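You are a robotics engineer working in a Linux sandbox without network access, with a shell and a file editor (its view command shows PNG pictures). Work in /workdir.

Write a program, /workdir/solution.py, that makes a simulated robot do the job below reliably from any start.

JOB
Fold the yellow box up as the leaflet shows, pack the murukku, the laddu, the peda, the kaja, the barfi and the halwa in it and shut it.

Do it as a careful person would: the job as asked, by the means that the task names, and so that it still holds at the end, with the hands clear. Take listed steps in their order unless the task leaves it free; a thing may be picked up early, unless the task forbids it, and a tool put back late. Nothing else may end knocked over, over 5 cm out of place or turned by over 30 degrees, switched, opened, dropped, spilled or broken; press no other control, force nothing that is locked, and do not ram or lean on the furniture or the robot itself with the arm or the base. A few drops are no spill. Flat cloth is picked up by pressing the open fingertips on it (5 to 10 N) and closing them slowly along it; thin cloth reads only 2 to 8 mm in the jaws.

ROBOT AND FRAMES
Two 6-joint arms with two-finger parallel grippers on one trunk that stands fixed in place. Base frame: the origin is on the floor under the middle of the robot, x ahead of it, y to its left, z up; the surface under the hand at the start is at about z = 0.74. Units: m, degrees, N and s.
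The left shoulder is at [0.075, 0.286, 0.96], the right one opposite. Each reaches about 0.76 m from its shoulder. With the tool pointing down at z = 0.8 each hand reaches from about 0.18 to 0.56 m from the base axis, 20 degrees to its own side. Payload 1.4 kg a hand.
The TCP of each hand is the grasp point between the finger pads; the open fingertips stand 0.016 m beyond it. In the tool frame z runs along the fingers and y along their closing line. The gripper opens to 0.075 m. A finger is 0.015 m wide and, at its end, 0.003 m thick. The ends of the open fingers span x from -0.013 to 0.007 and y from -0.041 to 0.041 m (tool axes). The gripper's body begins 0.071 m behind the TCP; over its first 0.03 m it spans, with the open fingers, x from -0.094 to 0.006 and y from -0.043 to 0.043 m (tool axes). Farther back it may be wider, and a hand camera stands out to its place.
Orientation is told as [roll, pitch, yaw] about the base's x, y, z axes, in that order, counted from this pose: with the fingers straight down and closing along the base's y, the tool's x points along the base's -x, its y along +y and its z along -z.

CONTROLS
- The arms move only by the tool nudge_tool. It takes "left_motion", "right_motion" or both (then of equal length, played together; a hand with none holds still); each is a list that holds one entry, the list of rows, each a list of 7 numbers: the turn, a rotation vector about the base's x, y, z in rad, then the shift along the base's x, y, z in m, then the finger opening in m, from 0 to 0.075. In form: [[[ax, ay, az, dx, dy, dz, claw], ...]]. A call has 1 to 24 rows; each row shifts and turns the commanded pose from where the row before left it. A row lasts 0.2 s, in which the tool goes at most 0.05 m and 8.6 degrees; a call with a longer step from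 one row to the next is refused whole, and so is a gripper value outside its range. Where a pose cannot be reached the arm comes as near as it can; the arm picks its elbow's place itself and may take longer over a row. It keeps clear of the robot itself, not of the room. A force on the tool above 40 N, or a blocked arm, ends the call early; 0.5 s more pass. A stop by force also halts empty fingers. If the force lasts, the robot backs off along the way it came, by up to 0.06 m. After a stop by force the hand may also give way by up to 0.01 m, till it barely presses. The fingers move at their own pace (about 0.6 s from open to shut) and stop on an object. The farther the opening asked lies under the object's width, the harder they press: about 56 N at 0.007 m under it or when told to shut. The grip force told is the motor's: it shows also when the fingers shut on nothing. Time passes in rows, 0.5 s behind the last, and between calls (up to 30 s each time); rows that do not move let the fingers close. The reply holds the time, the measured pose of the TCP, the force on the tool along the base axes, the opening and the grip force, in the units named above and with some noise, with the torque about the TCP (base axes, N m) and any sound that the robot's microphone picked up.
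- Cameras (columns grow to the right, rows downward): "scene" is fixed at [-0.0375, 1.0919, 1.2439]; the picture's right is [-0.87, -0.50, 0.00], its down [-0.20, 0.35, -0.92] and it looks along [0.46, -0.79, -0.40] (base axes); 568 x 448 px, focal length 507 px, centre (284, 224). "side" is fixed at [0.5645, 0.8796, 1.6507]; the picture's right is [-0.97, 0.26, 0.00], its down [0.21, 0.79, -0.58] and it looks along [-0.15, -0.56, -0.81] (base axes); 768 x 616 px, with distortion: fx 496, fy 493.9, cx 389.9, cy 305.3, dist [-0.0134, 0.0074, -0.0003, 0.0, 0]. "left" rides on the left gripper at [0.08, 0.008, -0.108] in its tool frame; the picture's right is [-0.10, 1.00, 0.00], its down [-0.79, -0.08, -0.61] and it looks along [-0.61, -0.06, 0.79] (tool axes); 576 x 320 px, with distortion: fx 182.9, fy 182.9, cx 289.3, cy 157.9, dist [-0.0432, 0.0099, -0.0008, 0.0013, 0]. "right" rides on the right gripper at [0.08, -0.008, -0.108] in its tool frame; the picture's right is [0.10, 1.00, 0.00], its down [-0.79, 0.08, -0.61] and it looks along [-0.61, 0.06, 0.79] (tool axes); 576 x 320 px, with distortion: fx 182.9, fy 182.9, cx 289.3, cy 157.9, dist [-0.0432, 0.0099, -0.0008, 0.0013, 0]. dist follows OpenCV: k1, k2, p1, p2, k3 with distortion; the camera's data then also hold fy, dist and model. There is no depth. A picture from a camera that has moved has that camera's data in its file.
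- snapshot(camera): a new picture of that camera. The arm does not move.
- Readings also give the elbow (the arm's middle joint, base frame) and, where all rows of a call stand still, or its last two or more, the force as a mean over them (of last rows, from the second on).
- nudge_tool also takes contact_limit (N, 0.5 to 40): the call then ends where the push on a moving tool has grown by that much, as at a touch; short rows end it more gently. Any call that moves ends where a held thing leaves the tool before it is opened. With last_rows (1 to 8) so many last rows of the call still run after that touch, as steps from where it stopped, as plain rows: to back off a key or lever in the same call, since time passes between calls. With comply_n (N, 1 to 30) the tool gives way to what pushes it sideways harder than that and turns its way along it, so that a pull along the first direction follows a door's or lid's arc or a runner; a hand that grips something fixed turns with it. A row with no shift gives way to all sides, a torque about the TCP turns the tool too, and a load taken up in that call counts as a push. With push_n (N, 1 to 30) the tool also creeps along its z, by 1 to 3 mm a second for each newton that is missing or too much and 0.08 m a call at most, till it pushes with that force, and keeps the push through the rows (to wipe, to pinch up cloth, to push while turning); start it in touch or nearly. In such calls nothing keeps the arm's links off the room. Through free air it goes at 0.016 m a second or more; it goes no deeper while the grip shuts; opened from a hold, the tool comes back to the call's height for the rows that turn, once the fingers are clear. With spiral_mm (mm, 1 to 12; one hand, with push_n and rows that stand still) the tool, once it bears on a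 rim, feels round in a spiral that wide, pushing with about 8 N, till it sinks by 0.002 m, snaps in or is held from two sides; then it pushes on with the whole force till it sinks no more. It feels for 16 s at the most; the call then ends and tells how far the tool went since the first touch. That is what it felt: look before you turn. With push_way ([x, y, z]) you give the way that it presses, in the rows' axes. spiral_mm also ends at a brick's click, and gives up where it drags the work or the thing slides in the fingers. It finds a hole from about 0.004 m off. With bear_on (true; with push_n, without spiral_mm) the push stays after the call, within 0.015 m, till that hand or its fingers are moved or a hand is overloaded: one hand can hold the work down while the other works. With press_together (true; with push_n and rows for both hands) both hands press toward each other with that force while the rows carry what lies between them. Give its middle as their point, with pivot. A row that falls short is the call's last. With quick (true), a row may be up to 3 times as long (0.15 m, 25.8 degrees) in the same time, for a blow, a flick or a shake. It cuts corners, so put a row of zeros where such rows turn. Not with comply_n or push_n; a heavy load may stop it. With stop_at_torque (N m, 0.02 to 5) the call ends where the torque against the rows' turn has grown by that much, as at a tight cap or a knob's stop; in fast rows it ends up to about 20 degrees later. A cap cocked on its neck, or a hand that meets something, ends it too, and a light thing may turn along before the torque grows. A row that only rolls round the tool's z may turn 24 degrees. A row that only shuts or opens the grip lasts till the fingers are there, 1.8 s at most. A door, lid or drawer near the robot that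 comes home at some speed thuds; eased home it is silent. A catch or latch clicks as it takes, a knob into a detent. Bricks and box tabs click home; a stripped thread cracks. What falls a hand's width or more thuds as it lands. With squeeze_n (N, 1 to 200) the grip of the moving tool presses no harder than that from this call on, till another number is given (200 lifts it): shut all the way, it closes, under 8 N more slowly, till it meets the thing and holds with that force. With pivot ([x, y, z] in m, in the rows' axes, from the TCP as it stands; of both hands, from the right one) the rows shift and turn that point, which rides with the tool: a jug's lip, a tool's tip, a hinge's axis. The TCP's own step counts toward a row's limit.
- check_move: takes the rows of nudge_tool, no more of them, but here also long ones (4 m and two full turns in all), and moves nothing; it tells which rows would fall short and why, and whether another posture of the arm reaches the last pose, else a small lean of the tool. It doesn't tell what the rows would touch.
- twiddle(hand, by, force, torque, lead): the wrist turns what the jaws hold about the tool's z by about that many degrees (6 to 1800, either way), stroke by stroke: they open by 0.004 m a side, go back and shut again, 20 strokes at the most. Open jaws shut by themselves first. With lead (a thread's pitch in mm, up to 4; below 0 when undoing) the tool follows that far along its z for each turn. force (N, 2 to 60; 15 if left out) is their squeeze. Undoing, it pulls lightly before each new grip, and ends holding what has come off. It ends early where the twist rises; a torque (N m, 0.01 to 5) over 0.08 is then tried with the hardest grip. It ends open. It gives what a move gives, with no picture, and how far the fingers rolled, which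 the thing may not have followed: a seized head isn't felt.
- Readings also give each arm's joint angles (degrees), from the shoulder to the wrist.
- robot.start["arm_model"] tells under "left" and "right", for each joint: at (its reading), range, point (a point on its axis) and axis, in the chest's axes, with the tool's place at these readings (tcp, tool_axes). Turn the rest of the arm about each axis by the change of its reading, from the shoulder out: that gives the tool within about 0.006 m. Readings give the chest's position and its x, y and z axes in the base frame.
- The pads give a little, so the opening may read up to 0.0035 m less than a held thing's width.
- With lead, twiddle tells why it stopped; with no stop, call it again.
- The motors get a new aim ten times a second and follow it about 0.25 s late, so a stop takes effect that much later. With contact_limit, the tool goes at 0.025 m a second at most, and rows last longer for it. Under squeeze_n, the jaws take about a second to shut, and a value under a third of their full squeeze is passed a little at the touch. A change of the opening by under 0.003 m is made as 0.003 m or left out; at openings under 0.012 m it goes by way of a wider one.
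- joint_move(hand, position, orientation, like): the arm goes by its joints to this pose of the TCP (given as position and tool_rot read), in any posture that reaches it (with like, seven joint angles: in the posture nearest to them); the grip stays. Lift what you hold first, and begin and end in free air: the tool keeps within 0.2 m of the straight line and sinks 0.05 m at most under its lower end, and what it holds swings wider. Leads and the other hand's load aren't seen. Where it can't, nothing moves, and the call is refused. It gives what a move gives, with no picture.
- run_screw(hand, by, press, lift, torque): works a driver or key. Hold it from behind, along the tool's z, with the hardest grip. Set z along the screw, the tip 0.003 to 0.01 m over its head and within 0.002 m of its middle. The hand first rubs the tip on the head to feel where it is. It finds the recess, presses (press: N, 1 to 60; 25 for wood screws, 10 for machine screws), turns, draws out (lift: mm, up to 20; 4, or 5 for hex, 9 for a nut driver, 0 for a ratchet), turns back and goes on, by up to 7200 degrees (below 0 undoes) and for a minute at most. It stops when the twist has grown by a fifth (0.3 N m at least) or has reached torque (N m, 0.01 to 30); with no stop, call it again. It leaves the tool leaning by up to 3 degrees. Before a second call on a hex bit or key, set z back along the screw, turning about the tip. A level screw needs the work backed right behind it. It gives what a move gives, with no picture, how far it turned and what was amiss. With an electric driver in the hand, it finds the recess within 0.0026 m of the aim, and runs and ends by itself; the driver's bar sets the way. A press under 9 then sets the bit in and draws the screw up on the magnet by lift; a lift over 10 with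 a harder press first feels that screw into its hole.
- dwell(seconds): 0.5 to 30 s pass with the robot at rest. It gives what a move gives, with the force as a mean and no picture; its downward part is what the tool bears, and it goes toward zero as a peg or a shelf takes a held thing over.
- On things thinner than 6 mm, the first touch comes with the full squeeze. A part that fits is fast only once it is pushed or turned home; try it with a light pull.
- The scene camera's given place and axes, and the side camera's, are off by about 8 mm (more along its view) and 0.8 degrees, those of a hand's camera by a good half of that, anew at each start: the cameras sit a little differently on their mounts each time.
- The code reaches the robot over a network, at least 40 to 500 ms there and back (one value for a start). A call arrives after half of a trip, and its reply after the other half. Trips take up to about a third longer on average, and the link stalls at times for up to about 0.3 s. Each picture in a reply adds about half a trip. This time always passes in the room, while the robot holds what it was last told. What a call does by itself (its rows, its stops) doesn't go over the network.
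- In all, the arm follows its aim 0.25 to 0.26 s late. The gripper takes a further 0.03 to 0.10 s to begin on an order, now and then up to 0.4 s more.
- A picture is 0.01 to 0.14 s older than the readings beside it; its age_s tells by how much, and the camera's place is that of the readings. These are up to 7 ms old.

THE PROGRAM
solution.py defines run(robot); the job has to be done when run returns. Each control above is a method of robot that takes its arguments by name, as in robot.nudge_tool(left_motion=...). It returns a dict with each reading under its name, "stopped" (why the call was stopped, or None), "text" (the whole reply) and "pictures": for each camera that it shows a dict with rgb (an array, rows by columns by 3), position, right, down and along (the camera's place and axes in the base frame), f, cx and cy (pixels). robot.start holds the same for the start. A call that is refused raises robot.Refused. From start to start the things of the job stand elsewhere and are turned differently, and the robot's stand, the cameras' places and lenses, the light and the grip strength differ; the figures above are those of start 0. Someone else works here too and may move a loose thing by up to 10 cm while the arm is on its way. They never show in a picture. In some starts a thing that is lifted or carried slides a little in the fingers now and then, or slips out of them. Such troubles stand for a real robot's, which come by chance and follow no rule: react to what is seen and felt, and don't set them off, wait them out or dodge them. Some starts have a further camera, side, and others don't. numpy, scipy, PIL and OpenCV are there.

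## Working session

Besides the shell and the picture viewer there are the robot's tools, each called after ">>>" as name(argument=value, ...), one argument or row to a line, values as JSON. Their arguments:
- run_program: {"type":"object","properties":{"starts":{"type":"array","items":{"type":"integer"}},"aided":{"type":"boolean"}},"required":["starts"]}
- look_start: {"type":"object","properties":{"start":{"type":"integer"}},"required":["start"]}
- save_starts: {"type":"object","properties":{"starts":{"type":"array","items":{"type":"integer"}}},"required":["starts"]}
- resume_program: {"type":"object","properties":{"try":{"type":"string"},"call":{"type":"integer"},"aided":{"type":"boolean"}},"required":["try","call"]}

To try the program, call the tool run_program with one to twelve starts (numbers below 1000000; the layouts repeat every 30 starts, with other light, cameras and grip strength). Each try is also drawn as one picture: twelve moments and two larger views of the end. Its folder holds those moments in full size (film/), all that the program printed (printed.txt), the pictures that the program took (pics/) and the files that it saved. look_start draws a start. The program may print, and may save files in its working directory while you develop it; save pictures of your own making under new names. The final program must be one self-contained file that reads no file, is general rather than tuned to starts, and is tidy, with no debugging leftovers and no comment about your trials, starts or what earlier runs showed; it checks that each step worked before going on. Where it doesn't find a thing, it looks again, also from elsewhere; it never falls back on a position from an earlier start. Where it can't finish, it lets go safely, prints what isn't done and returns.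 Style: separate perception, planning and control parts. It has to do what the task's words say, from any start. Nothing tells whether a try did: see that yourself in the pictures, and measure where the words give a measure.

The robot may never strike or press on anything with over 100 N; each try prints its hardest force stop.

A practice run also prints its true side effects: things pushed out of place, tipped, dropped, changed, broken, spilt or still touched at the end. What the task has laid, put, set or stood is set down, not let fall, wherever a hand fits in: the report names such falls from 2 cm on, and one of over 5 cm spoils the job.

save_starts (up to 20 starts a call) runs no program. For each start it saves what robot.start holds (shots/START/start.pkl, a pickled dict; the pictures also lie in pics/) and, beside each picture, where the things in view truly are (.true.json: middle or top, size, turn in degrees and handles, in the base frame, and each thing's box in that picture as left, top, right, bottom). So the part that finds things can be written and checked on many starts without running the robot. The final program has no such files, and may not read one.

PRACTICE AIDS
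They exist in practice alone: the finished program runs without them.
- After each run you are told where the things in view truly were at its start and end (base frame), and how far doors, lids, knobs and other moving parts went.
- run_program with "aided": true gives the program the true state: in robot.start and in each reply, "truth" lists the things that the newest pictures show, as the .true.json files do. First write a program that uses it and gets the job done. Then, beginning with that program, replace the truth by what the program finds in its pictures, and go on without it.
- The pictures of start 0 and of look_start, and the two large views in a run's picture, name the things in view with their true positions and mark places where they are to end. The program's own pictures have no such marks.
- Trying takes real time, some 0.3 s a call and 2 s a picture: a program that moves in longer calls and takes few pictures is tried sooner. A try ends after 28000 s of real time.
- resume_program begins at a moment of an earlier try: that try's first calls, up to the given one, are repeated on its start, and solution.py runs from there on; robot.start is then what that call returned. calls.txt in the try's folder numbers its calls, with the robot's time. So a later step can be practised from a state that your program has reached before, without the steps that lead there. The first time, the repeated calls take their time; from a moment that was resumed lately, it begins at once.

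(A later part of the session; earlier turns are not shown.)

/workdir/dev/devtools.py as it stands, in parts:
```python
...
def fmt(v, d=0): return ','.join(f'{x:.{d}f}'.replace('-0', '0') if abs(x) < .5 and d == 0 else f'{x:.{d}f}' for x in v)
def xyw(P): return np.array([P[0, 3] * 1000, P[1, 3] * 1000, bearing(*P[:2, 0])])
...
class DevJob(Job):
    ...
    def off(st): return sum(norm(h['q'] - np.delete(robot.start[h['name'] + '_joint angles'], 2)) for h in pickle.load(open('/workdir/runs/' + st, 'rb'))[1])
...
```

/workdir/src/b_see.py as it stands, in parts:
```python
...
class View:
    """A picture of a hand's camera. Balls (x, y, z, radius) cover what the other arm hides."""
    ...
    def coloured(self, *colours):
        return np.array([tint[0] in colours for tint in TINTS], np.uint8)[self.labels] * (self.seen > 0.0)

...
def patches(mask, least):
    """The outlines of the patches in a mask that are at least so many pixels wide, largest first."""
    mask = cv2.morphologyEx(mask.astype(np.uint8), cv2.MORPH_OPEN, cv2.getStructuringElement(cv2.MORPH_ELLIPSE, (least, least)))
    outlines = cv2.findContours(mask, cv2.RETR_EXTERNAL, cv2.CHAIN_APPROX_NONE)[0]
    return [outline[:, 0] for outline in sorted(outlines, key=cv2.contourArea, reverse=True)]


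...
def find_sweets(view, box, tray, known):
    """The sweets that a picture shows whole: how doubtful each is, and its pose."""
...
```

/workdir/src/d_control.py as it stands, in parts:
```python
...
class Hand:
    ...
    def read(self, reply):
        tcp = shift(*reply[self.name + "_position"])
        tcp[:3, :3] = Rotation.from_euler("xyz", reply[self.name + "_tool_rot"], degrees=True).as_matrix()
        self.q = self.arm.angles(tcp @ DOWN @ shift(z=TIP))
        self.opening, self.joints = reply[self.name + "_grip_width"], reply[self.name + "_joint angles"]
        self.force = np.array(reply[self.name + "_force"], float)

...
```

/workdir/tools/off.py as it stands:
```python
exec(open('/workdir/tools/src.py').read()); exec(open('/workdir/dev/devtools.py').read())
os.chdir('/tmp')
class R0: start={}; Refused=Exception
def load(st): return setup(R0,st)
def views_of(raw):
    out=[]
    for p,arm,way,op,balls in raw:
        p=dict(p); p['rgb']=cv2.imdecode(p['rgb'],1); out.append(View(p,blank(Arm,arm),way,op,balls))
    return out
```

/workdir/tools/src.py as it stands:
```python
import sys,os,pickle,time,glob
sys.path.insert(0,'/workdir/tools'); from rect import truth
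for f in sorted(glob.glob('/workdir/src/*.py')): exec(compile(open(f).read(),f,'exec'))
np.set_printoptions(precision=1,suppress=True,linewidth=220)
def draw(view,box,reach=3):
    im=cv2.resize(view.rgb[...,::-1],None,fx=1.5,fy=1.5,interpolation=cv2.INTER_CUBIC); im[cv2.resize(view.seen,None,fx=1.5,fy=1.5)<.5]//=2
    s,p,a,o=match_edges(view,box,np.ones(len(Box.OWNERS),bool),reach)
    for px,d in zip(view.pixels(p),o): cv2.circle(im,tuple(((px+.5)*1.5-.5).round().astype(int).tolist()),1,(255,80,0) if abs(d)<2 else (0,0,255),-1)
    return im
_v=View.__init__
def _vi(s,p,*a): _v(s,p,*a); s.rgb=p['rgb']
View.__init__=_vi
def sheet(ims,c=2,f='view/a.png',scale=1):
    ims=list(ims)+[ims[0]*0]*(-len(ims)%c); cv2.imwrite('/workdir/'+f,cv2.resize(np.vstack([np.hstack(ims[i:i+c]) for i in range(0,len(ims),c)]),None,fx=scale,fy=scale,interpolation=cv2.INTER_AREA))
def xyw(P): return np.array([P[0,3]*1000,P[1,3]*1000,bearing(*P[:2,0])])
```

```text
truly, parts that move: yellow box wall top turns from 90 (shut) to 0 (open) degrees: -0 at the start, -0 to 97.7 on the way, 81 at the end; yellow box inner wall turns from 90 (shut) to 0 (open) degrees: -0 at the start, -0 to 110.2 on the way, 98.1 at the end; yellow box front wall turns from 90 (shut) to 0 (open) degrees: -0 at the start, -0 to 90.5 on the way, 89.5 at the end; yellow box right front ear turns from 90 (shut) to 0 (open) degrees: -0 at the start, -73.1 to 161.5 on the way, 89.6 at the end; yellow box right side turns from 90 (shut) to 0 (open) degrees: 0 at the start, 0 to 159.5 on the way, 90 at the end; yellow box left front ear turns from 90 (shut) to 0 (open) degrees: -0 at the start, -69.4 to 171.6 on the way, 89.6 at the end; yellow box left side turns from 90 (shut) to 0 (open) degrees: 0 at the start, 0 to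 158.3 on the way, 90.1 at the end; yellow box left back ear turns from 90 (shut) to 0 (open) degrees: 0 at the start, -69.4 to 162.6 on the way, 89.6 at the end
Trying again: the fingers have missed the peda
The box is folded, packed and shut.

start 96: the program ran to its end; ended at 1189 s after 487 calls; force stops 0; side effects: none; picture: runs/091_start96/film.png
truly, at the start (base frame, m): yellow box middle [0.366, 0.212, 0.741], turned -106.0 degrees; murukku middle [0.344, -0.045, 0.753], turned -105.0 degrees; yellow box inside top [0.367, 0.211, 0.743], turned -106.0 degrees; laddu middle [0.344, -0.135, 0.761], turned -98.0 degrees; peda middle [0.43, -0.045, 0.753], turned -91.0 degrees; kaja middle [0.43, -0.135, 0.753], turned -84.0 degrees; barfi middle [0.516, -0.045, 0.753], turned -77.0 degrees; halwa middle [0.516, -0.135, 0.754], turned -70.0 degrees; yellow box right side middle [0.332, 0.094, 0.741], turned to 0.0 degrees (shut 90.0, open 0.0); yellow box back wall middle [0.474, 0.18, 0.741], turned to -0.0 degrees (shut 90.0, open 0.0); yellow box front wall middle [0.258, 0.243, 0.741], turned to -0.0 degrees (shut 90.0, open 0.0); yellow box right back ear middle [0.439, 0.063, 0.741], turned to 0.0 degrees (shut 90.0, open 0.0); pink tray middle [0.43, -0.09, 0.747], turned -90.0 degrees; yellow box right front ear middle [0.224, 0.126, 0.741], turned to -0.0 degrees (shut 90.0, open 0.0); yellow box wall top middle [0.23, 0.251, 0.741], turned to -0.0 degrees (shut 90.0, open 0.0); yellow box left side middle [0.4, 0.329, 0.741], turned to 0.0 degrees (shut 90.0, open 0.0)
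truly, at the end (base frame, m): yellow box middle [0.326, 0.122, 0.741], turned -91.0 degrees; murukku middle [0.293, 0.122, 0.752], turned -88.0 degrees; yellow box inside top [0.328, 0.122, 0.743], turned -91.0 degrees; laddu middle [0.291, 0.072, 0.76], turned -70.0 degrees; peda middle [0.361, 0.124, 0.752], turned -75.0 degrees; kaja middle [0.361, 0.073, 0.752], turned -46.0 degrees; barfi middle [0.296, 0.182, 0.752], turned -70.0 degrees; halwa middle [0.366, 0.181, 0.753], turned -35.0 degrees; dishcloth middle [0.356, -0.397, 0.759], its own corners [[0.314, -0.374, 0.741], [0.311, -0.453, 0.747], [0.453, -0.444, 0.742], [0.5, -0.322, 0.741]], 27% lying open; yellow box left side middle [0.328, 0.218, 0.767], turned to 90.2 degrees (shut 90.0, open 0.0); yellow box left lid wing middle [0.332, 0.215, 0.769], turned to 88.0 degrees (shut 90.0, open 0.0); yellow box left front ear middle [0.244, 0.191, 0.767], turned to 89.6 degrees (shut 90.0, open 0.0); yellow box left back ear middle [0.411, 0.188, 0.767], turned to 89.5 degrees (shut 90.0, open 0.0); yellow box wall top middle [0.243, 0.124, 0.793], turned to 81.2 degrees (shut 90.0, open 0.0); yellow box lid middle [0.333, 0.122, 0.789], turned to 94.5 degrees (shut 90.0, open 0.0); yellow box inner wall middle [0.246, 0.124, 0.768], turned to 97.9 degrees (shut 90.0, open 0.0)
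truly, parts that move: yellow box right side turns from 90 (shut) to 0 (open) degrees: 0 at the start, 0 to 155.3 on the way, 90.1 at the end; yellow box back wall turns from 90 (shut) to 0 (open) degrees: -0 at the start, -0 to 90.5 on the way, 87.5 at the end; yellow box front wall turns from 90 (shut) to 0 (open) degrees: -0 at the start, -0 to 90.5 on the way, 89.5 at the end; yellow box right back ear turns from 90 (shut) to 0 (open) degrees: 0 at the start, -58 to 164.3 on the way, 89.5 at the end; yellow box right front ear turns from 90 (shut) to 0 (open) degrees: -0 at the start, -58.1 to 159.4 on the way, 89.6 at the end; yellow box wall top turns from 90 (shut) to 0 (open) degrees: -0 at the start, -0 to 98 on the way, 81.2 at the end; yellow box left side turns from 90 (shut) to 0 (open) degrees: 0 at the start, 0 to 158.1 on the way, 90.2 at the end; yellow box inner wall turns from 90 (shut) to 0 (open) degrees: -0 at the start, -0 to 108.3 on the way, 97.9 at the end
The box is folded, packed and shut.

start 97: the program ran to its end; ended at 1095 s after 498 calls; force stops 0; side effects: none; picture: runs/091_start97/film.png
truly, at the start (base frame, m): yellow box middle [0.421, 0.207, 0.741], turned -91.0 degrees; murukku middle [0.394, -0.045, 0.753], turned -105.0 degrees; yellow box inside top [0.423, 0.207, 0.743], turned -91.0 degrees; laddu middle [0.394, -0.135, 0.761], turned -98.0 degrees; peda middle [0.48, -0.045, 0.753], turned -91.0 degrees; kaja middle [0.48, -0.135, 0.753], turned -84.0 degrees; barfi middle [0.566, -0.045, 0.753], turned -77.0 degrees; halwa middle [0.566, -0.135, 0.754], turned -70.0 degrees; dishcloth middle [0.406, -0.397, 0.759], its own corners [[0.364, -0.374, 0.741], [0.361, -0.453, 0.747],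 [0.503, -0.444, 0.742], [0.55, -0.322, 0.741]], 27% lying open; yellow box front wall middle [0.309, 0.209, 0.741], turned to -0.0 degrees (shut 90.0, open 0.0); yellow box wall top middle [0.28, 0.21, 0.741], turned to -0.0 degrees (shut 90.0, open 0.0); yellow box right front ear middle [0.306, 0.088, 0.741], turned to -0.0 degrees (shut 90.0, open 0.0); yellow box inner wall middle [0.252, 0.211, 0.741], turned to -0.0 degrees (shut 90.0, open 0.0); yellow box right side middle [0.418, 0.085, 0.741], turned to 0.0 degrees (shut 90.0, open 0.0); yellow box left front ear middle [0.312, 0.331, 0.741], turned to -0.0 degrees (shut 90.0, open 0.0); yellow box left side middle [0.424, 0.329, 0.741], turned to 0.0 degrees (shut 90.0, open 0.0)
truly, at the end (base frame, m): yellow box middle [0.312, 0.129, 0.741], turned -94.0 degrees; murukku middle [0.281, 0.132, 0.752], turned -88.0 degrees; yellow box inside top [0.314, 0.129, 0.743], turned -94.0 degrees; laddu middle [0.272, 0.08, 0.76], turned -67.0 degrees; peda middle [0.281, 0.19, 0.752], turned -60.0 degrees; kaja middle [0.346, 0.07, 0.752], turned -40.0 degrees; barfi middle [0.357, 0.181, 0.752], turned -50.0 degrees; halwa middle [0.353, 0.124, 0.753], turned -36.0 degrees; dishcloth middle [0.406, -0.397, 0.759], its own corners [[0.364, -0.374, 0.741], [0.361, -0.453, 0.747], [0.503, -0.444, 0.742], [0.55, -0.322, 0.741]], 27% lying open; yellow box left side middle [0.319, 0.225, 0.767], turned to 90.2 degrees (shut 90.0, open 0.0); yellow box left lid wing middle [0.322, 0.221, 0.769], turned to 88.0 degrees (shut 90.0, open 0.0); yellow box left front ear middle [0.234, 0.202, 0.767], turned to 89.6 degrees (shut 90.0, open 0.0); yellow box left back ear middle [0.4, 0.19, 0.767], turned to 89.6 degrees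 (shut 90.0, open 0.0); yellow box wall top middle [0.229, 0.135, 0.793], turned to 81.1 degrees (shut 90.0, open 0.0); yellow box lid middle [0.318, 0.128, 0.789], turned to 93.3 degrees (shut 90.0, open 0.0); yellow box inner wall middle [0.232, 0.135, 0.768], turned to 98.0 degrees (shut 90.0, open 0.0)
truly, parts that move: yellow box front wall turns from 90 (shut) to 0 (open) degrees: -0 at the start, -0 to 90.5 on the way, 89.5 at the end; yellow box wall top turns from 90 (shut) to 0 (open) degrees: -0 at the start, -0 to 97.7 on the way, 81.1 at the end; yellow box right front ear turns from 90 (shut) to 0 (open) degrees: -0 at the start, -70.8 to 162.7 on the way, 89.6 at the end; yellow box inner wall turns from 90 (shut) to 0 (open) degrees: -0 at the start, -0 to 108.9 on the way, 98 at the end; yellow box right side turns from 90 (shut) to 0 (open) degrees: 0 at the start, 0 to 158.9 on the way, 90.4 at the end; yellow box left front ear turns from 90 (shut) to 0 (open) degrees: -0 at the start, -64.1 to 168.1 on the way, 89.6 at the end; yellow box left side turns from 90 (shut) to 0 (open) degrees: 0 at the start, 0 to 157 on the way, 90.2 at the end; yellow box back wall turns from 90 (shut) to 0 (open) degrees: -0 at the start, -0.2 to 90.5 on the way, 88.9 at the end
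The box is folded, packed and shut.

start 98: the program ran to its end; ended at 1527 s after 734 calls; force stops 0; side effects: none; picture: runs/091_start98/film.png
truly, at the start (base frame, m): yellow box middle [0.361, 0.054, 0.741], turned -96.0 degrees; murukku middle [0.359, -0.191, 0.753], turned -108.0 degrees; yellow box inside top [0.362, 0.054, 0.743], turned -96.0 degrees; laddu middle [0.354, -0.28, 0.761], turned -101.0 degrees; peda middle [0.445, -0.196, 0.753], turned -94.0 degrees; kaja middle [0.44, -0.285, 0.753], turned -87.0 degrees; barfi middle [0.531, -0.201, 0.753], turned -80.0 degrees; halwa middle [0.526, -0.29, 0.754], turned -73.0 degrees; yellow box front wall middle [0.249, 0.066, 0.741], turned to -0.0 degrees (shut 90.0, open 0.0); yellow box wall top middle [0.22, 0.069, 0.741], turned to -0.0 degrees (shut 90.0, open 0.0); yellow box right front ear middle [0.236, -0.055, 0.741], turned to -0.0 degrees (shut 90.0, open 0.0); yellow box inner wall middle [0.192, 0.072, 0.741], turned to -0.0 degrees (shut 90.0, open 0.0); pink tray middle [0.443, -0.241, 0.747], turned -93.0 degrees; yellow box right side middle [0.348, -0.067, 0.741], turned to 0.0 degrees (shut 90.0, open 0.0); yellow box left front ear middle [0.262, 0.188, 0.741], turned to -0.0 degrees (shut 90.0, open 0.0); yellow box left side middle [0.374, 0.176, 0.741], turned to 0.0 degrees (shut 90.0, open 0.0)
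truly, at the end (base frame, m): yellow box middle [0.348, -0.01, 0.741], turned -90.0 degrees; murukku middle [0.318, -0.021, 0.752], turned -76.0 degrees; yellow box inside top [0.35, -0.01, 0.743], turned -90.0 degrees; laddu middle [0.315, -0.066, 0.76], turned -62.0 degrees; peda middle [0.314, 0.043, 0.752], turned -81.0 degrees; kaja middle [0.383, -0.063, 0.752], turned -56.0 degrees; barfi middle [0.385, 0.05, 0.752], turned -47.0 degrees; halwa middle [0.384, -0.007, 0.753], turned -32.0 degrees; dishcloth middle [0.356, -0.547, 0.759], its own corners [[0.314, -0.524, 0.741], [0.311, -0.603, 0.747], [0.453, -0.594, 0.742], [0.5, -0.472, 0.741]], 27% lying open; pink tray middle [0.443, -0.241, 0.747], turned -93.0 degrees; yellow box right side middle [0.349, -0.106, 0.767], turned to 90.0 degrees (shut 90.0, open 0.0); yellow box right lid wing middle [0.351, -0.103, 0.769], turned to 88.0 degrees (shut 90.0, open 0.0); yellow box left side middle [0.347, 0.087, 0.767], turned to 90.0 degrees (shut 90.0, open 0.0); yellow box left lid wing middle [0.35, 0.083, 0.769], turned to 88.0 degrees (shut 90.0, open 0.0); yellow box right front ear middle [0.265, -0.078, 0.767], turned to 89.6 degrees (shut 90.0, open 0.0); yellow box left front ear middle [0.264, 0.057, 0.767], turned to 89.6 degrees (shut 90.0, open 0.0)
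truly, parts that move: yellow box front wall turns from 90 (shut) to 0 (open) degrees: -0 at the start, -0 to 90.5 on the way, 89.5 at the end; yellow box wall top turns from 90 (shut) to 0 (open) degrees: -0 at the start, -0.1 to 98.6 on the way, 80.9 at the end; yellow box right front ear turns from 90 (shut) to 0 (open) degrees: -0 at the start, -71.6 to 163.7 on the way, 89.6 at the end; yellow box inner wall turns from 90 (shut) to 0 (open) degrees: -0 at the start, -0 to 108.5 on the way, 98.2 at the end; yellow box right side turns from 90 (shut) to 0 (open) degrees: 0 at the start, 0 to 159 on the way, 90 at the end; yellow box left front ear turns from 90 (shut) to 0 (open) degrees: -0 at the start, -71.6 to 172 on the way, 89.6 at the end; yellow box left side turns from 90 (shut) to 0 (open) degrees: 0 at the start, 0 to 159 on the way, 90 at the end; yellow box left back ear turns from 90 (shut) to 0 (open) degrees: 0 at the start, -71.6 to 165.6 on the way, 89.6 at the end
Trying again: the fingers have missed the peda
Trying again: stopped in row 4 (right hand): the held thing left the tool; the commanded pose is now the measured one
The box is folded, packed and shut.

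start 99: the program ran to its end; ended at 991 s after 480 calls; force stops 0; side effects: none; picture: runs/091_start99/film.png
truly, at the start (base frame, m): yellow box middle [0.363, 0.128, 0.741], turned -82.0 degrees; murukku middle [0.351, -0.092, 0.753], turned -106.0 degrees; yellow box inside top [0.364, 0.128, 0.743], turned -82.0 degrees; laddu middle [0.349, -0.181, 0.761], turned -99.0 degrees; peda middle [0.437, -0.093, 0.753], turned -92.0 degrees; kaja middle [0.435, -0.183, 0.753], turned -85.0 degrees; barfi middle [0.523, -0.095, 0.753], turned -78.0 degrees; halwa middle [0.521, -0.185, 0.754], turned -71.0 degrees; yellow box right front ear middle [0.267, -0.008, 0.741], turned to -0.0 degrees (shut 90.0, open 0.0); yellow box front wall middle [0.251, 0.113, 0.741], turned to -0.0 degrees (shut 90.0, open 0.0); yellow box wall top middle [0.223, 0.109, 0.741], turned to -0.0 degrees (shut 90.0, open 0.0); yellow box inner wall middle [0.195, 0.105, 0.741], turned to -0.0 degrees (shut 90.0, open 0.0); yellow box right side middle [0.379, 0.006, 0.741], turned to 0.0 degrees (shut 90.0, open 0.0); pink tray middle [0.436, -0.138, 0.747], turned -91.0 degrees; dishcloth middle [0.356, -0.447, 0.759], its own corners [[0.314, -0.424, 0.741], [0.311, -0.503, 0.747], [0.453, -0.494, 0.742], [0.5, -0.372, 0.741]], 27% lying open; yellow box left front ear middle [0.235, 0.234, 0.741], turned to -0.0 degrees (shut 90.0, open 0.0)
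truly, at the end (base frame, m): yellow box middle [0.314, 0.091, 0.741], turned -91.0 degrees; murukku middle [0.281, 0.095, 0.752], turned -83.0 degrees; yellow box inside top [0.316, 0.091, 0.743], turned -91.0 degrees; laddu middle [0.279, 0.041, 0.76], turned -65.0 degrees; peda middle [0.279, 0.151, 0.752], turned -59.0 degrees; kaja middle [0.351, 0.042, 0.752], turned -57.0 degrees; barfi middle [0.352, 0.149, 0.752], turned -33.0 degrees; halwa middle [0.355, 0.093, 0.753], turned -35.0 degrees; dishcloth middle [0.356, -0.447, 0.759], its own corners [[0.314, -0.424, 0.741], [0.311, -0.503, 0.747], [0.453, -0.494, 0.742], [0.5, -0.372, 0.741]], 27% lying open; yellow box left side middle [0.315, 0.188, 0.767], turned to 90.3 degrees (shut 90.0, open 0.0); yellow box left lid wing middle [0.317, 0.184, 0.769], turned to 88.0 degrees (shut 90.0, open 0.0); yellow box left front ear middle [0.231, 0.159, 0.767], turned to 89.6 degrees (shut 90.0, open 0.0); yellow box left back ear middle [0.398, 0.158, 0.767], turned to 89.6 degrees (shut 90.0, open 0.0); yellow box wall top middle [0.23, 0.092, 0.793], turned to 81.4 degrees (shut 90.0, open 0.0); yellow box lid middle [0.319, 0.091, 0.789], turned to 92.3 degrees (shut 90.0, open 0.0); yellow box inner wall middle [0.234, 0.092, 0.768], turned to 97.7 degrees (shut 90.0, open 0.0)
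truly, parts that move: yellow box right front ear turns from 90 (shut) to 0 (open) degrees: -0 at the start, -73.2 to 160.9 on the way, 89.6 at the end; yellow box front wall turns from 90 (shut) to 0 (open) degrees: -0 at the start, -0 to 90.5 on the way, 89.5 at the end; yellow box wall top turns from 90 (shut) to 0 (open) degrees: -0 at the start, -0 to 97.6 on the way, 81.4 at the end; yellow box inner wall turns from 90 (shut) to 0 (open) degrees: -0 at the start, -0 to 109.2 on the way, 97.7 at the end; yellow box right side turns from 90 (shut) to 0 (open) degrees: 0 at the start, 0 to 159.5 on the way, 90.4 at the end; yellow box left front ear turns from 90 (shut) to 0 (open) degrees: -0 at the start, -61.4 to 166.7 on the way, 89.6 at the end; yellow box left side turns from 90 (shut) to 0 (open) degrees: 0 at the start, 0 to 156.2 on the way, 90.3 at the end; yellow box left back ear turns from 90 (shut) to 0 (open) degrees: 0 at the start, -61.4 to 164 on the way, 89.6 at the end
The box is folded, packed and shut.

start 100: the program ran to its end; ended at 1249 s after 509 calls; force stops 0; side effects: none; picture: runs/091_start100/film.png
truly, at the start (base frame, m): yellow box middle [0.34, 0.229, 0.741], turned -77.0 degrees; murukku middle [0.342, 0.001, 0.753], turned -99.0 degrees; yellow box inside top [0.341, 0.229, 0.743], turned -77.0 degrees; laddu middle [0.351, -0.089, 0.761], turned -92.0 degrees; peda middle [0.427, 0.009, 0.753], turned -85.0 degrees; kaja middle [0.436, -0.08, 0.753], turned -78.0 degrees; barfi middle [0.513, 0.018, 0.753], turned -71.0 degrees; halwa middle [0.522, -0.072, 0.754], turned -64.0 degrees; yellow box right side middle [0.366, 0.11, 0.741], turned to 0.0 degrees (shut 90.0, open 0.0); yellow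 box front wall middle [0.23, 0.204, 0.741], turned to -0.0 degrees (shut 90.0, open 0.0); yellow box back wall middle [0.449, 0.253, 0.741], turned to -0.0 degrees (shut 90.0, open 0.0); pink tray middle [0.432, -0.035, 0.747], turned -84.0 degrees; yellow box wall top middle [0.202, 0.198, 0.741], turned to -0.0 degrees (shut 90.0, open 0.0); yellow box right front ear middle [0.256, 0.085, 0.741], turned to -0.0 degrees (shut 90.0, open 0.0); yellow box right back ear middle [0.475, 0.134, 0.741], turned to 0.0 degrees (shut 90.0, open 0.0); yellow box left side middle [0.313, 0.348, 0.741], turned to 0.0 degrees (shut 90.0, open 0.0)
truly, at the end (base frame, m): yellow box middle [0.347, 0.184, 0.741], turned -95.0 degrees; murukku middle [0.389, 0.182, 0.752], turned -71.0 degrees; yellow box inside top [0.349, 0.184, 0.743], turned -95.0 degrees; laddu middle [0.392, 0.229, 0.76], turned -53.0 degrees; peda middle [0.321, 0.24, 0.752], turned -58.0 degrees; kaja middle [0.383, 0.126, 0.752], turned -67.0 degrees; barfi middle [0.319, 0.188, 0.752], turned -71.0 degrees; dishcloth middle [0.356, -0.347, 0.759], its own corners [[0.314, -0.324, 0.741], [0.311, -0.403, 0.747], [0.453, -0.394, 0.742], [0.5, -0.272, 0.741]], 27% lying open; yellow box left side middle [0.355, 0.28, 0.767], turned to 90.5 degrees (shut 90.0, open 0.0); yellow box left lid wing middle [0.358, 0.276, 0.769], turned to 88.0 degrees (shut 90.0, open 0.0); yellow box left front ear middle [0.27, 0.257, 0.767], turned to 89.6 degrees (shut 90.0, open 0.0); yellow box wall top middle [0.264, 0.191, 0.793], turned to 80.9 degrees (shut 90.0, open 0.0); yellow box lid middle [0.353, 0.183, 0.789], turned to 92.7 degrees (shut 90.0, open 0.0); yellow box inner wall middle [0.268, 0.19, 0.768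], turned to 98.2 degrees (shut 90.0, open 0.0); yellow box front wall middle [0.261, 0.191, 0.767], turned to 89.5 degrees (shut 90.0, open 0.0); yellow box lid flap middle [0.272, 0.19, 0.765], turned to 87.4 degrees (shut 90.0, open 0.0)
truly, parts that move: yellow box right side turns from 90 (shut) to 0 (open) degrees: 0 at the start, 0 to 158.8 on the way, 90.1 at the end; yellow box front wall turns from 90 (shut) to 0 (open) degrees: -0 at the start, -0 to 90.5 on the way, 89.5 at the end; yellow box back wall turns from 90 (shut) to 0 (open) degrees: -0 at the start, -0 to 90.5 on the way, 89.5 at the end; yellow box wall top turns from 90 (shut) to 0 (open) degrees: -0 at the start, -0 to 98 on the way, 80.9 at the end; yellow box right front ear turns from 90 (shut) to 0 (open) degrees: -0 at the start, -70.9 to 161.1 on the way, 89.6 at the end; yellow box right back ear turns from 90 (shut) to 0 (open) degrees: 0 at the start, -70.9 to 156.6 on the way, 89.6 at the end; yellow box left side turns from 90 (shut) to 0 (open) degrees: 0 at the start, 0 to 158.6 on the way, 90.5 at the end; yellow box left front ear turns from 90 (shut) to 0 (open) degrees: -0 at the start, -70.3 to 162.4 on the way, 89.6 at the end
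The box is folded, packed and shut.

start 101: the program ran to its end; ended at 1102 s after 505 calls; force stops 0; side effects: none; picture: runs/091_start101/film.png
truly, at the start (base frame, m): yellow box middle [0.33, 0.158, 0.741], turned -74.0 degrees; murukku middle [0.344, -0.095, 0.753], turned -105.0 degrees; yellow box inside top [0.332, 0.158, 0.743], turned -74.0 degrees; laddu middle [0.344, -0.185, 0.761], turned -98.0 degrees; peda middle [0.43, -0.095, 0.753], turned -91.0 degrees; kaja middle [0.43, -0.185, 0.753], turned -84.0 degrees; barfi middle [0.516, -0.095, 0.753], turned -77.0 degrees; halwa middle [0.516, -0.185, 0.754], turned -70.0 degrees; yellow box right side middle [0.364, 0.04, 0.741], turned to 0.0 degrees (shut 90.0, open 0.0); yellow box front wall middle [0.222, 0.127, 0.741], turned to -0.0 degrees (shut 90.0, open 0.0); yellow box right front ear middle [0.255, 0.009, 0.741], turned to -0.0 degrees (shut 90.0, open 0.0); yellow box wall top middle [0.194, 0.119, 0.741], turned to -0.0 degrees (shut 90.0, open 0.0); pink tray middle [0.43, -0.14, 0.747], turned -90.0 degrees; yellow box inner wall middle [0.167, 0.111, 0.741], turned to -0.0 degrees (shut 90.0, open 0.0); yellow box back wall middle [0.438, 0.189, 0.741], turned to -0.0 degrees (shut 90.0, open 0.0); yellow box right back ear middle [0.471, 0.071, 0.741], turned to 0.0 degrees (shut 90.0, open 0.0)
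truly, at the end (base frame, m): yellow box middle [0.323, 0.086, 0.741], turned -90.0 degrees; murukku middle [0.287, 0.031, 0.752], turned -87.0 degrees; yellow box inside top [0.325, 0.086, 0.743], turned -90.0 degrees; laddu middle [0.359, 0.034, 0.76], turned -54.0 degrees; peda middle [0.362, 0.144, 0.752], turned -65.0 degrees; kaja middle [0.285, 0.141, 0.752], turned -47.0 degrees; barfi middle [0.29, 0.087, 0.752], turned -70.0 degrees; halwa middle [0.363, 0.085, 0.753], turned -13.0 degrees; dishcloth middle [0.356, -0.447, 0.759], its own corners [[0.314, -0.424, 0.741], [0.311, -0.503, 0.747], [0.453, -0.494, 0.742], [0.5, -0.372, 0.741]], 27% lying open; yellow box left side middle [0.322, 0.182, 0.767], turned to 90.4 degrees (shut 90.0, open 0.0); yellow box left lid wing middle [0.326, 0.178, 0.769], turned to 88.0 degrees (shut 90.0, open 0.0); yellow box left front ear middle [0.239, 0.152, 0.767], turned to 89.6 degrees (shut 90.0, open 0.0); yellow box left back ear middle [0.406, 0.154, 0.767], turned to 89.6 degrees (shut 90.0, open 0.0); yellow box wall top middle [0.239, 0.085, 0.793], turned to 81.4 degrees (shut 90.0, open 0.0); yellow box lid middle [0.329, 0.086, 0.789], turned to 93.2 degrees (shut 90.0, open 0.0); yellow box inner wall middle [0.243, 0.085, 0.768], turned to 97.7 degrees (shut 90.0, open 0.0)
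truly, parts that move: yellow box right side turns from 90 (shut) to 0 (open) degrees: 0 at the start, 0 to 159.3 on the way, 90.2 at the end; yellow box front wall turns from 90 (shut) to 0 (open) degrees: -0 at the start, -0 to 90.5 on the way, 89.5 at the end; yellow box right front ear turns from 90 (shut) to 0 (open) degrees: -0 at the start, -72.3 to 159.4 on the way, 89.6 at the end; yellow box wall top turns from 90 (shut) to 0 (open) degrees: -0 at the start, -0 to 97.4 on the way, 81.4 at the end; yellow box inner wall turns from 90 (shut) to 0 (open) degrees: -0 at the start, -0 to 108.7 on the way, 97.7 at the end; yellow box back wall turns from 90 (shut) to 0 (open) degrees: -0 at the start, -0 to 90.5 on the way, 89.1 at the end; yellow box right back ear turns from 90 (shut) to 0 (open) degrees: 0 at the start, -72.3 to 170.2 on the way, 89.6 at the end; yellow box left side turns from 90 (shut) to 0 (open) degrees: 0 at the start, 0 to 158.5 on the way, 90.4 at the end
The box is folded, packed and shut.
```

```bash
cd /workdir && cp solution.py old/solution_091.py && ls runs/091_start93/film && tail -3 runs/091_start93/calls.txt | cut -c1-200
```

```text
00_0s.png
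01_40s.png
02_87s.png
03_131s.png
04_190s.png
05_267s.png
06_418s.png
07_577s.png
08_757s.png
09_891s.png
10_1052s.png
11_1200s.png
517 1191.3 s snapshot
518 1195.8 s nudge_tool
519 1199.6 s nudge_tool
```

View /workdir/runs/091_start93/film.png

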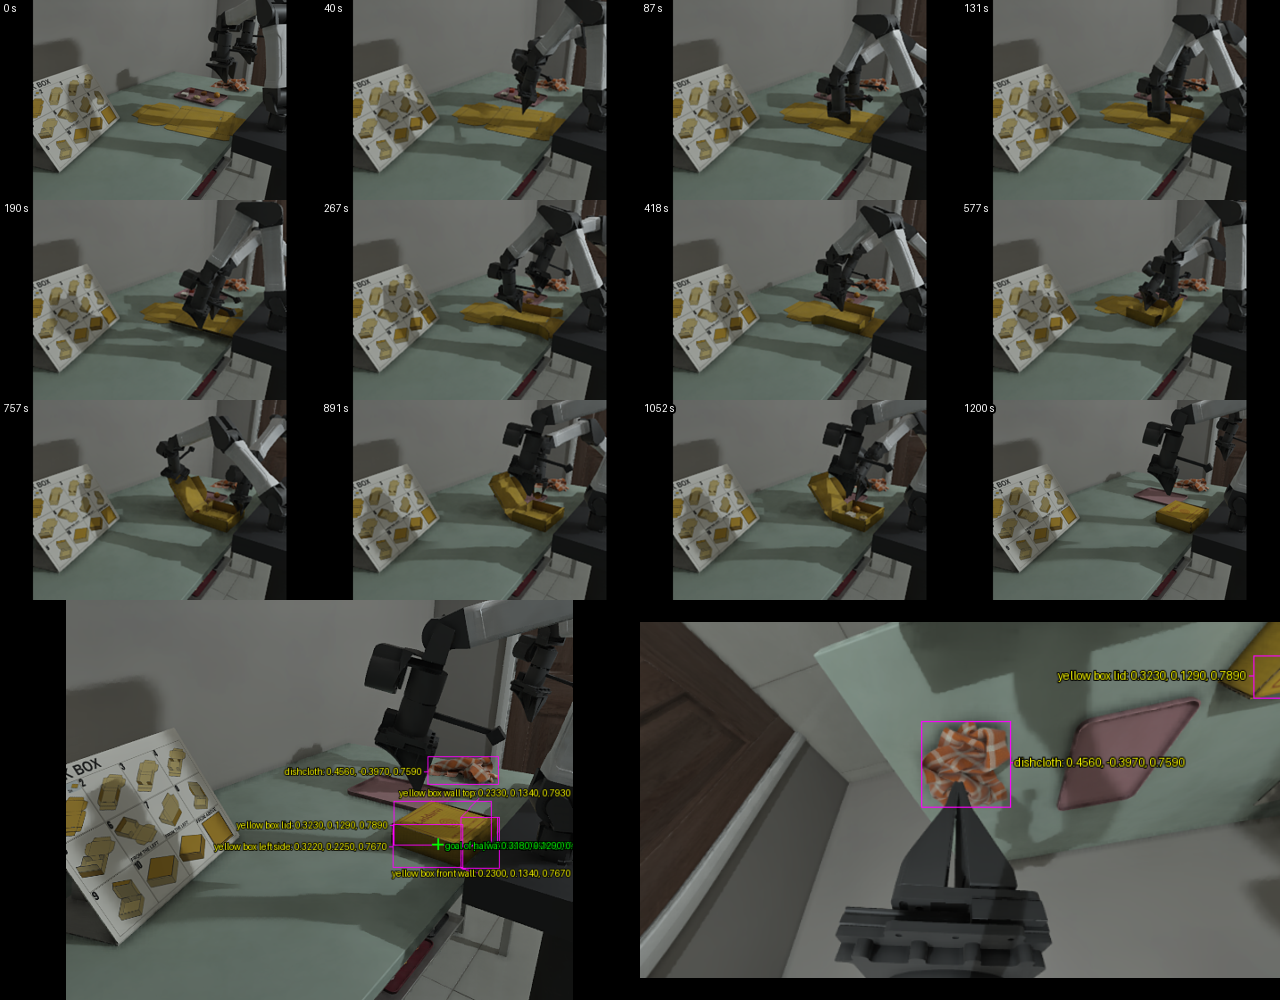

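```bash
cd /workdir && cat > tools/ends.py <<'E'
import sys,glob,cv2,numpy as np
def crop(f):
    im=cv2.imread(f); b,g,r=cv2.split(im.astype(np.float32)+4); m=((np.log(b/g)<-0.5)&(np.log(r/g)<0.4)).astype(np.uint8)
    n,lab,st,c=cv2.connectedComponentsWithStats(cv2.morphologyEx(m,cv2.MORPH_CLOSE,np.ones((5,5))))
    if n<2: return im[:300,:320],0
    k=1+st[1:,4].argmax(); x=int(np.clip(c[k][0]-150,0,576-300))
    hull=np.zeros_like(m); cv2.fillConvexPoly(hull,cv2.convexHull(np.argwhere(lab==k)[:,::-1].astype(np.int32)),1); hull=cv2.erode(hull,np.ones((15,15)))
    red=((np.log(r/g)>0.65)&(np.log(b/g)<-0.1)&(hull>0)).sum()
    return cv2.resize(cv2.convertScaleAbs(im[:270,x:x+300],alpha=1.35),(250,225),interpolation=cv2.INTER_AREA),red
tiles=[]
for d in sorted(glob.glob(f'/workdir/runs/{sys.argv[1]}_*'),key=lambda d:int(d.split('start')[1])):
    fs=sorted(glob.glob(d+'/pics/*_left.png'),key=lambda f:int(f.split('/')[-1].split('_')[0])); cs=[crop(f) for f in fs[-18:]]
    red=[i for i,c in enumerate(cs) if c[1]>200]; i=red[-min(int(sys.argv[2]) if len(sys.argv)>2 else 2,len(red))] if red else 0
    t=np.hstack([cs[i][0],cs[-1][0]]); cv2.putText(t,d.split('start')[1],(4,18),0,0.6,(255,255,255),2); tiles.append(t)
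tiles+=[0*tiles[0]]*(-len(tiles)%3)
cv2.imwrite('/workdir/view/a.png',np.vstack([np.hstack(tiles[i:i+3]) for i in range(0,len(tiles),3)]))
E
python3 tools/ends.py 091
```

```text
(no output)
```

View /workdir/view/a.png

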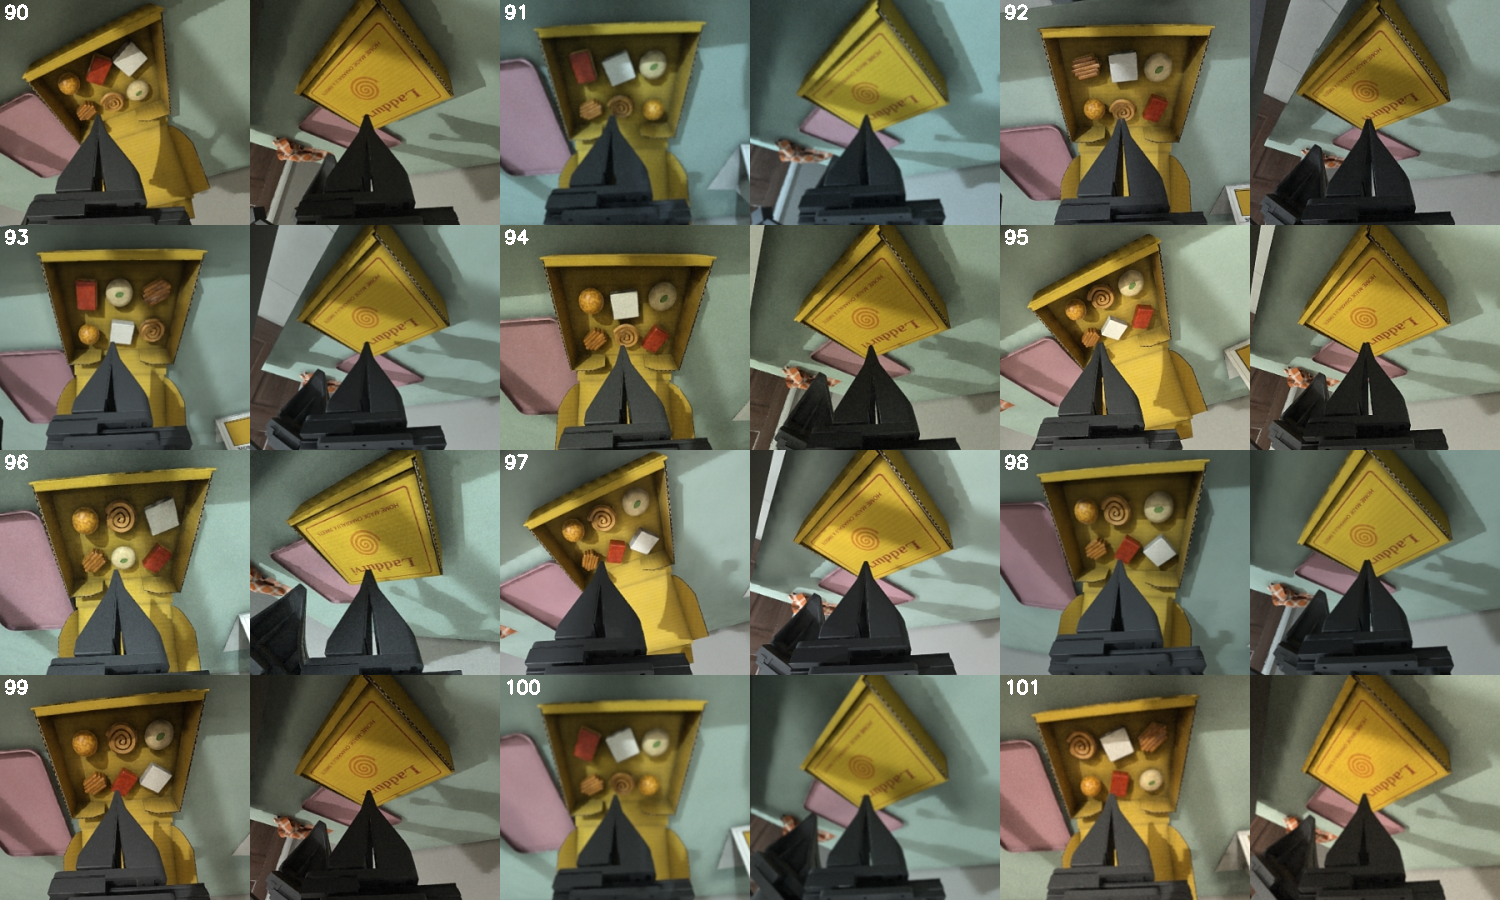

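```bash
cd /workdir; python3 - <<'E'
import glob,cv2,numpy as np
fs=sorted(glob.glob('/workdir/runs/091_start94/pics/*.png'),key=lambda f:int(f.split('/')[-1].split('_')[0]))
nm=[f.split('/')[-1][:-4] for f in fs]; print(' '.join(n.replace('_left','l').replace('_right','r') for n in nm if int(n[:3])>400))
E
```

```text
401l 406l 410r 414r 418r 423r 427r 431r 440l 441r 444l 445r 447l 448r 450r 459l 460r 463l 464r 466l 467r 469r 473r 477r 483l 484r 487l 488r 490l 491r 493r 498l 499r 502l 503r 505l 506r 508r 514l 515r 518l 519r 521l 522r 524r 529l 530r 533l 534r 537l 538r 540r 545l 546r 550l 551r 553l 554r 556r 561r 565r 569r 575l 576r 579l 580r 582l 583r 585l 586r 599l 600r 604l 605r 623l 624r 627l 628r 632l 633r
```

```bash
cd /workdir && python3 - <<'E'
import cv2,numpy as np
ims=[cv2.imread(f'/workdir/runs/091_start94/pics/{n}_right.png')[:220,140:440] for n in (450,469,477,493,508,524,540,556)]
cv2.imwrite('view/a.png',np.vstack([np.hstack(ims[:4]),np.hstack(ims[4:])]))
E
```

```text
(no output)
```

View /workdir/view/a.png

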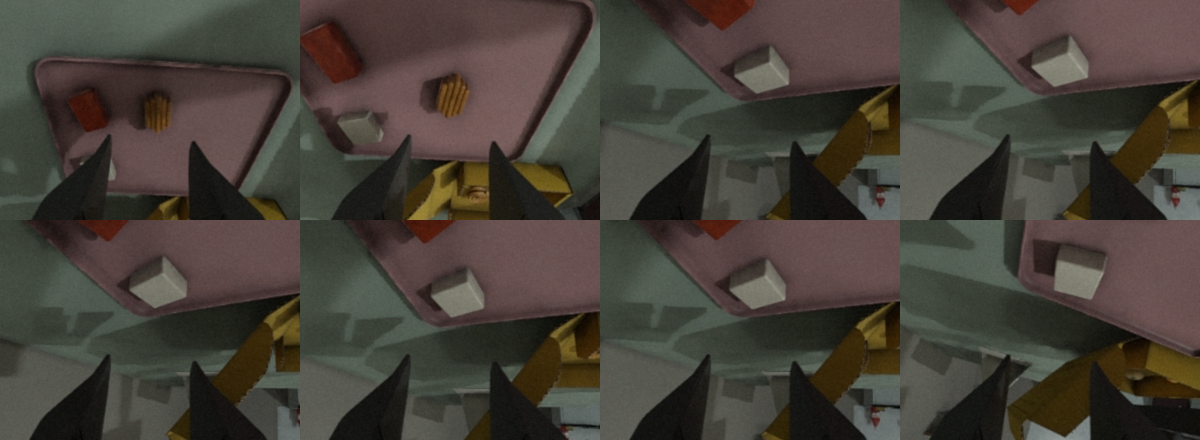

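```bash
cd /workdir && cat > /tmp/pv.py <<'E'
exec(open('/workdir/tools/off.py').read())
import json
job,rig=load('087_start64/state450.pkl')
def pview(f,opening=0.0):
    p=json.load(open(f+'.json')); p['rgb']=cv2.imread(f+'.png')[...,::-1]; h=rig.hands[f.endswith('right')]
    return View(p,h.arm,h.way,opening,np.zeros((0,4))),p['rgb']
E
python3 - <<'E'
exec(open('/tmp/pv.py').read())
ims=[]
for n in (477,493,508,556):
    v,rgb=pview(f'/workdir/runs/091_start94/pics/{n}_right',0.066)
    m=cv2.morphologyEx(v.coloured("brown", "cream", "white", "red"), cv2.MORPH_CLOSE, np.ones((3, 3), np.uint8))
    f=find_sweets(v,job.box,job.tray,{}); print(n,{k:(round(d,1),fmt(xyw(p))) for k,(d,p) in f.items()})
    im=rgb[...,::-1].copy(); im[m>0]=im[m>0]//2+np.array([120,0,0],np.uint8)
    cv2.drawContours(im,[o[:,None] for o in patches(m,7)],-1,(0,255,255),1); ims.append(im[:220,140:440])
for n in (488,491,503,506,519,522):
    v,rgb=pview(f'/workdir/runs/091_start94/pics/{n}_right'); f=find_sweets(v,job.box,job.tray,{}); print(n,{k:(round(d,1),fmt(xyw(p))) for k,(d,p) in f.items() if k in('barfi','halwa')})
cv2.imwrite('/workdir/view/a.png',np.hstack(ims))
E
```

```text
477 {'barfi': (0.6, '561,-53,15')}
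493 {'peda': (4.0, '478,80,-72'), 'kaja': (3.8, '433,24,-75'), 'barfi': (0.6, '562,-56,15')}
508 {'kaja': (2.2, '381,128,-24'), 'barfi': (0.7, '562,-55,-78')}
556 {'murukku': (3.9, '454,18,-78'), 'peda': (2.6, '469,52,-60'), 'barfi': (0.6, '566,-57,-78')}
488 {}
491 {'halwa': (0.4, '565,-142,-72')}
503 {}
506 {'halwa': (0.8, '564,-142,-69')}
519 {}
522 {'halwa': (0.7, '564,-142,-72')}
```

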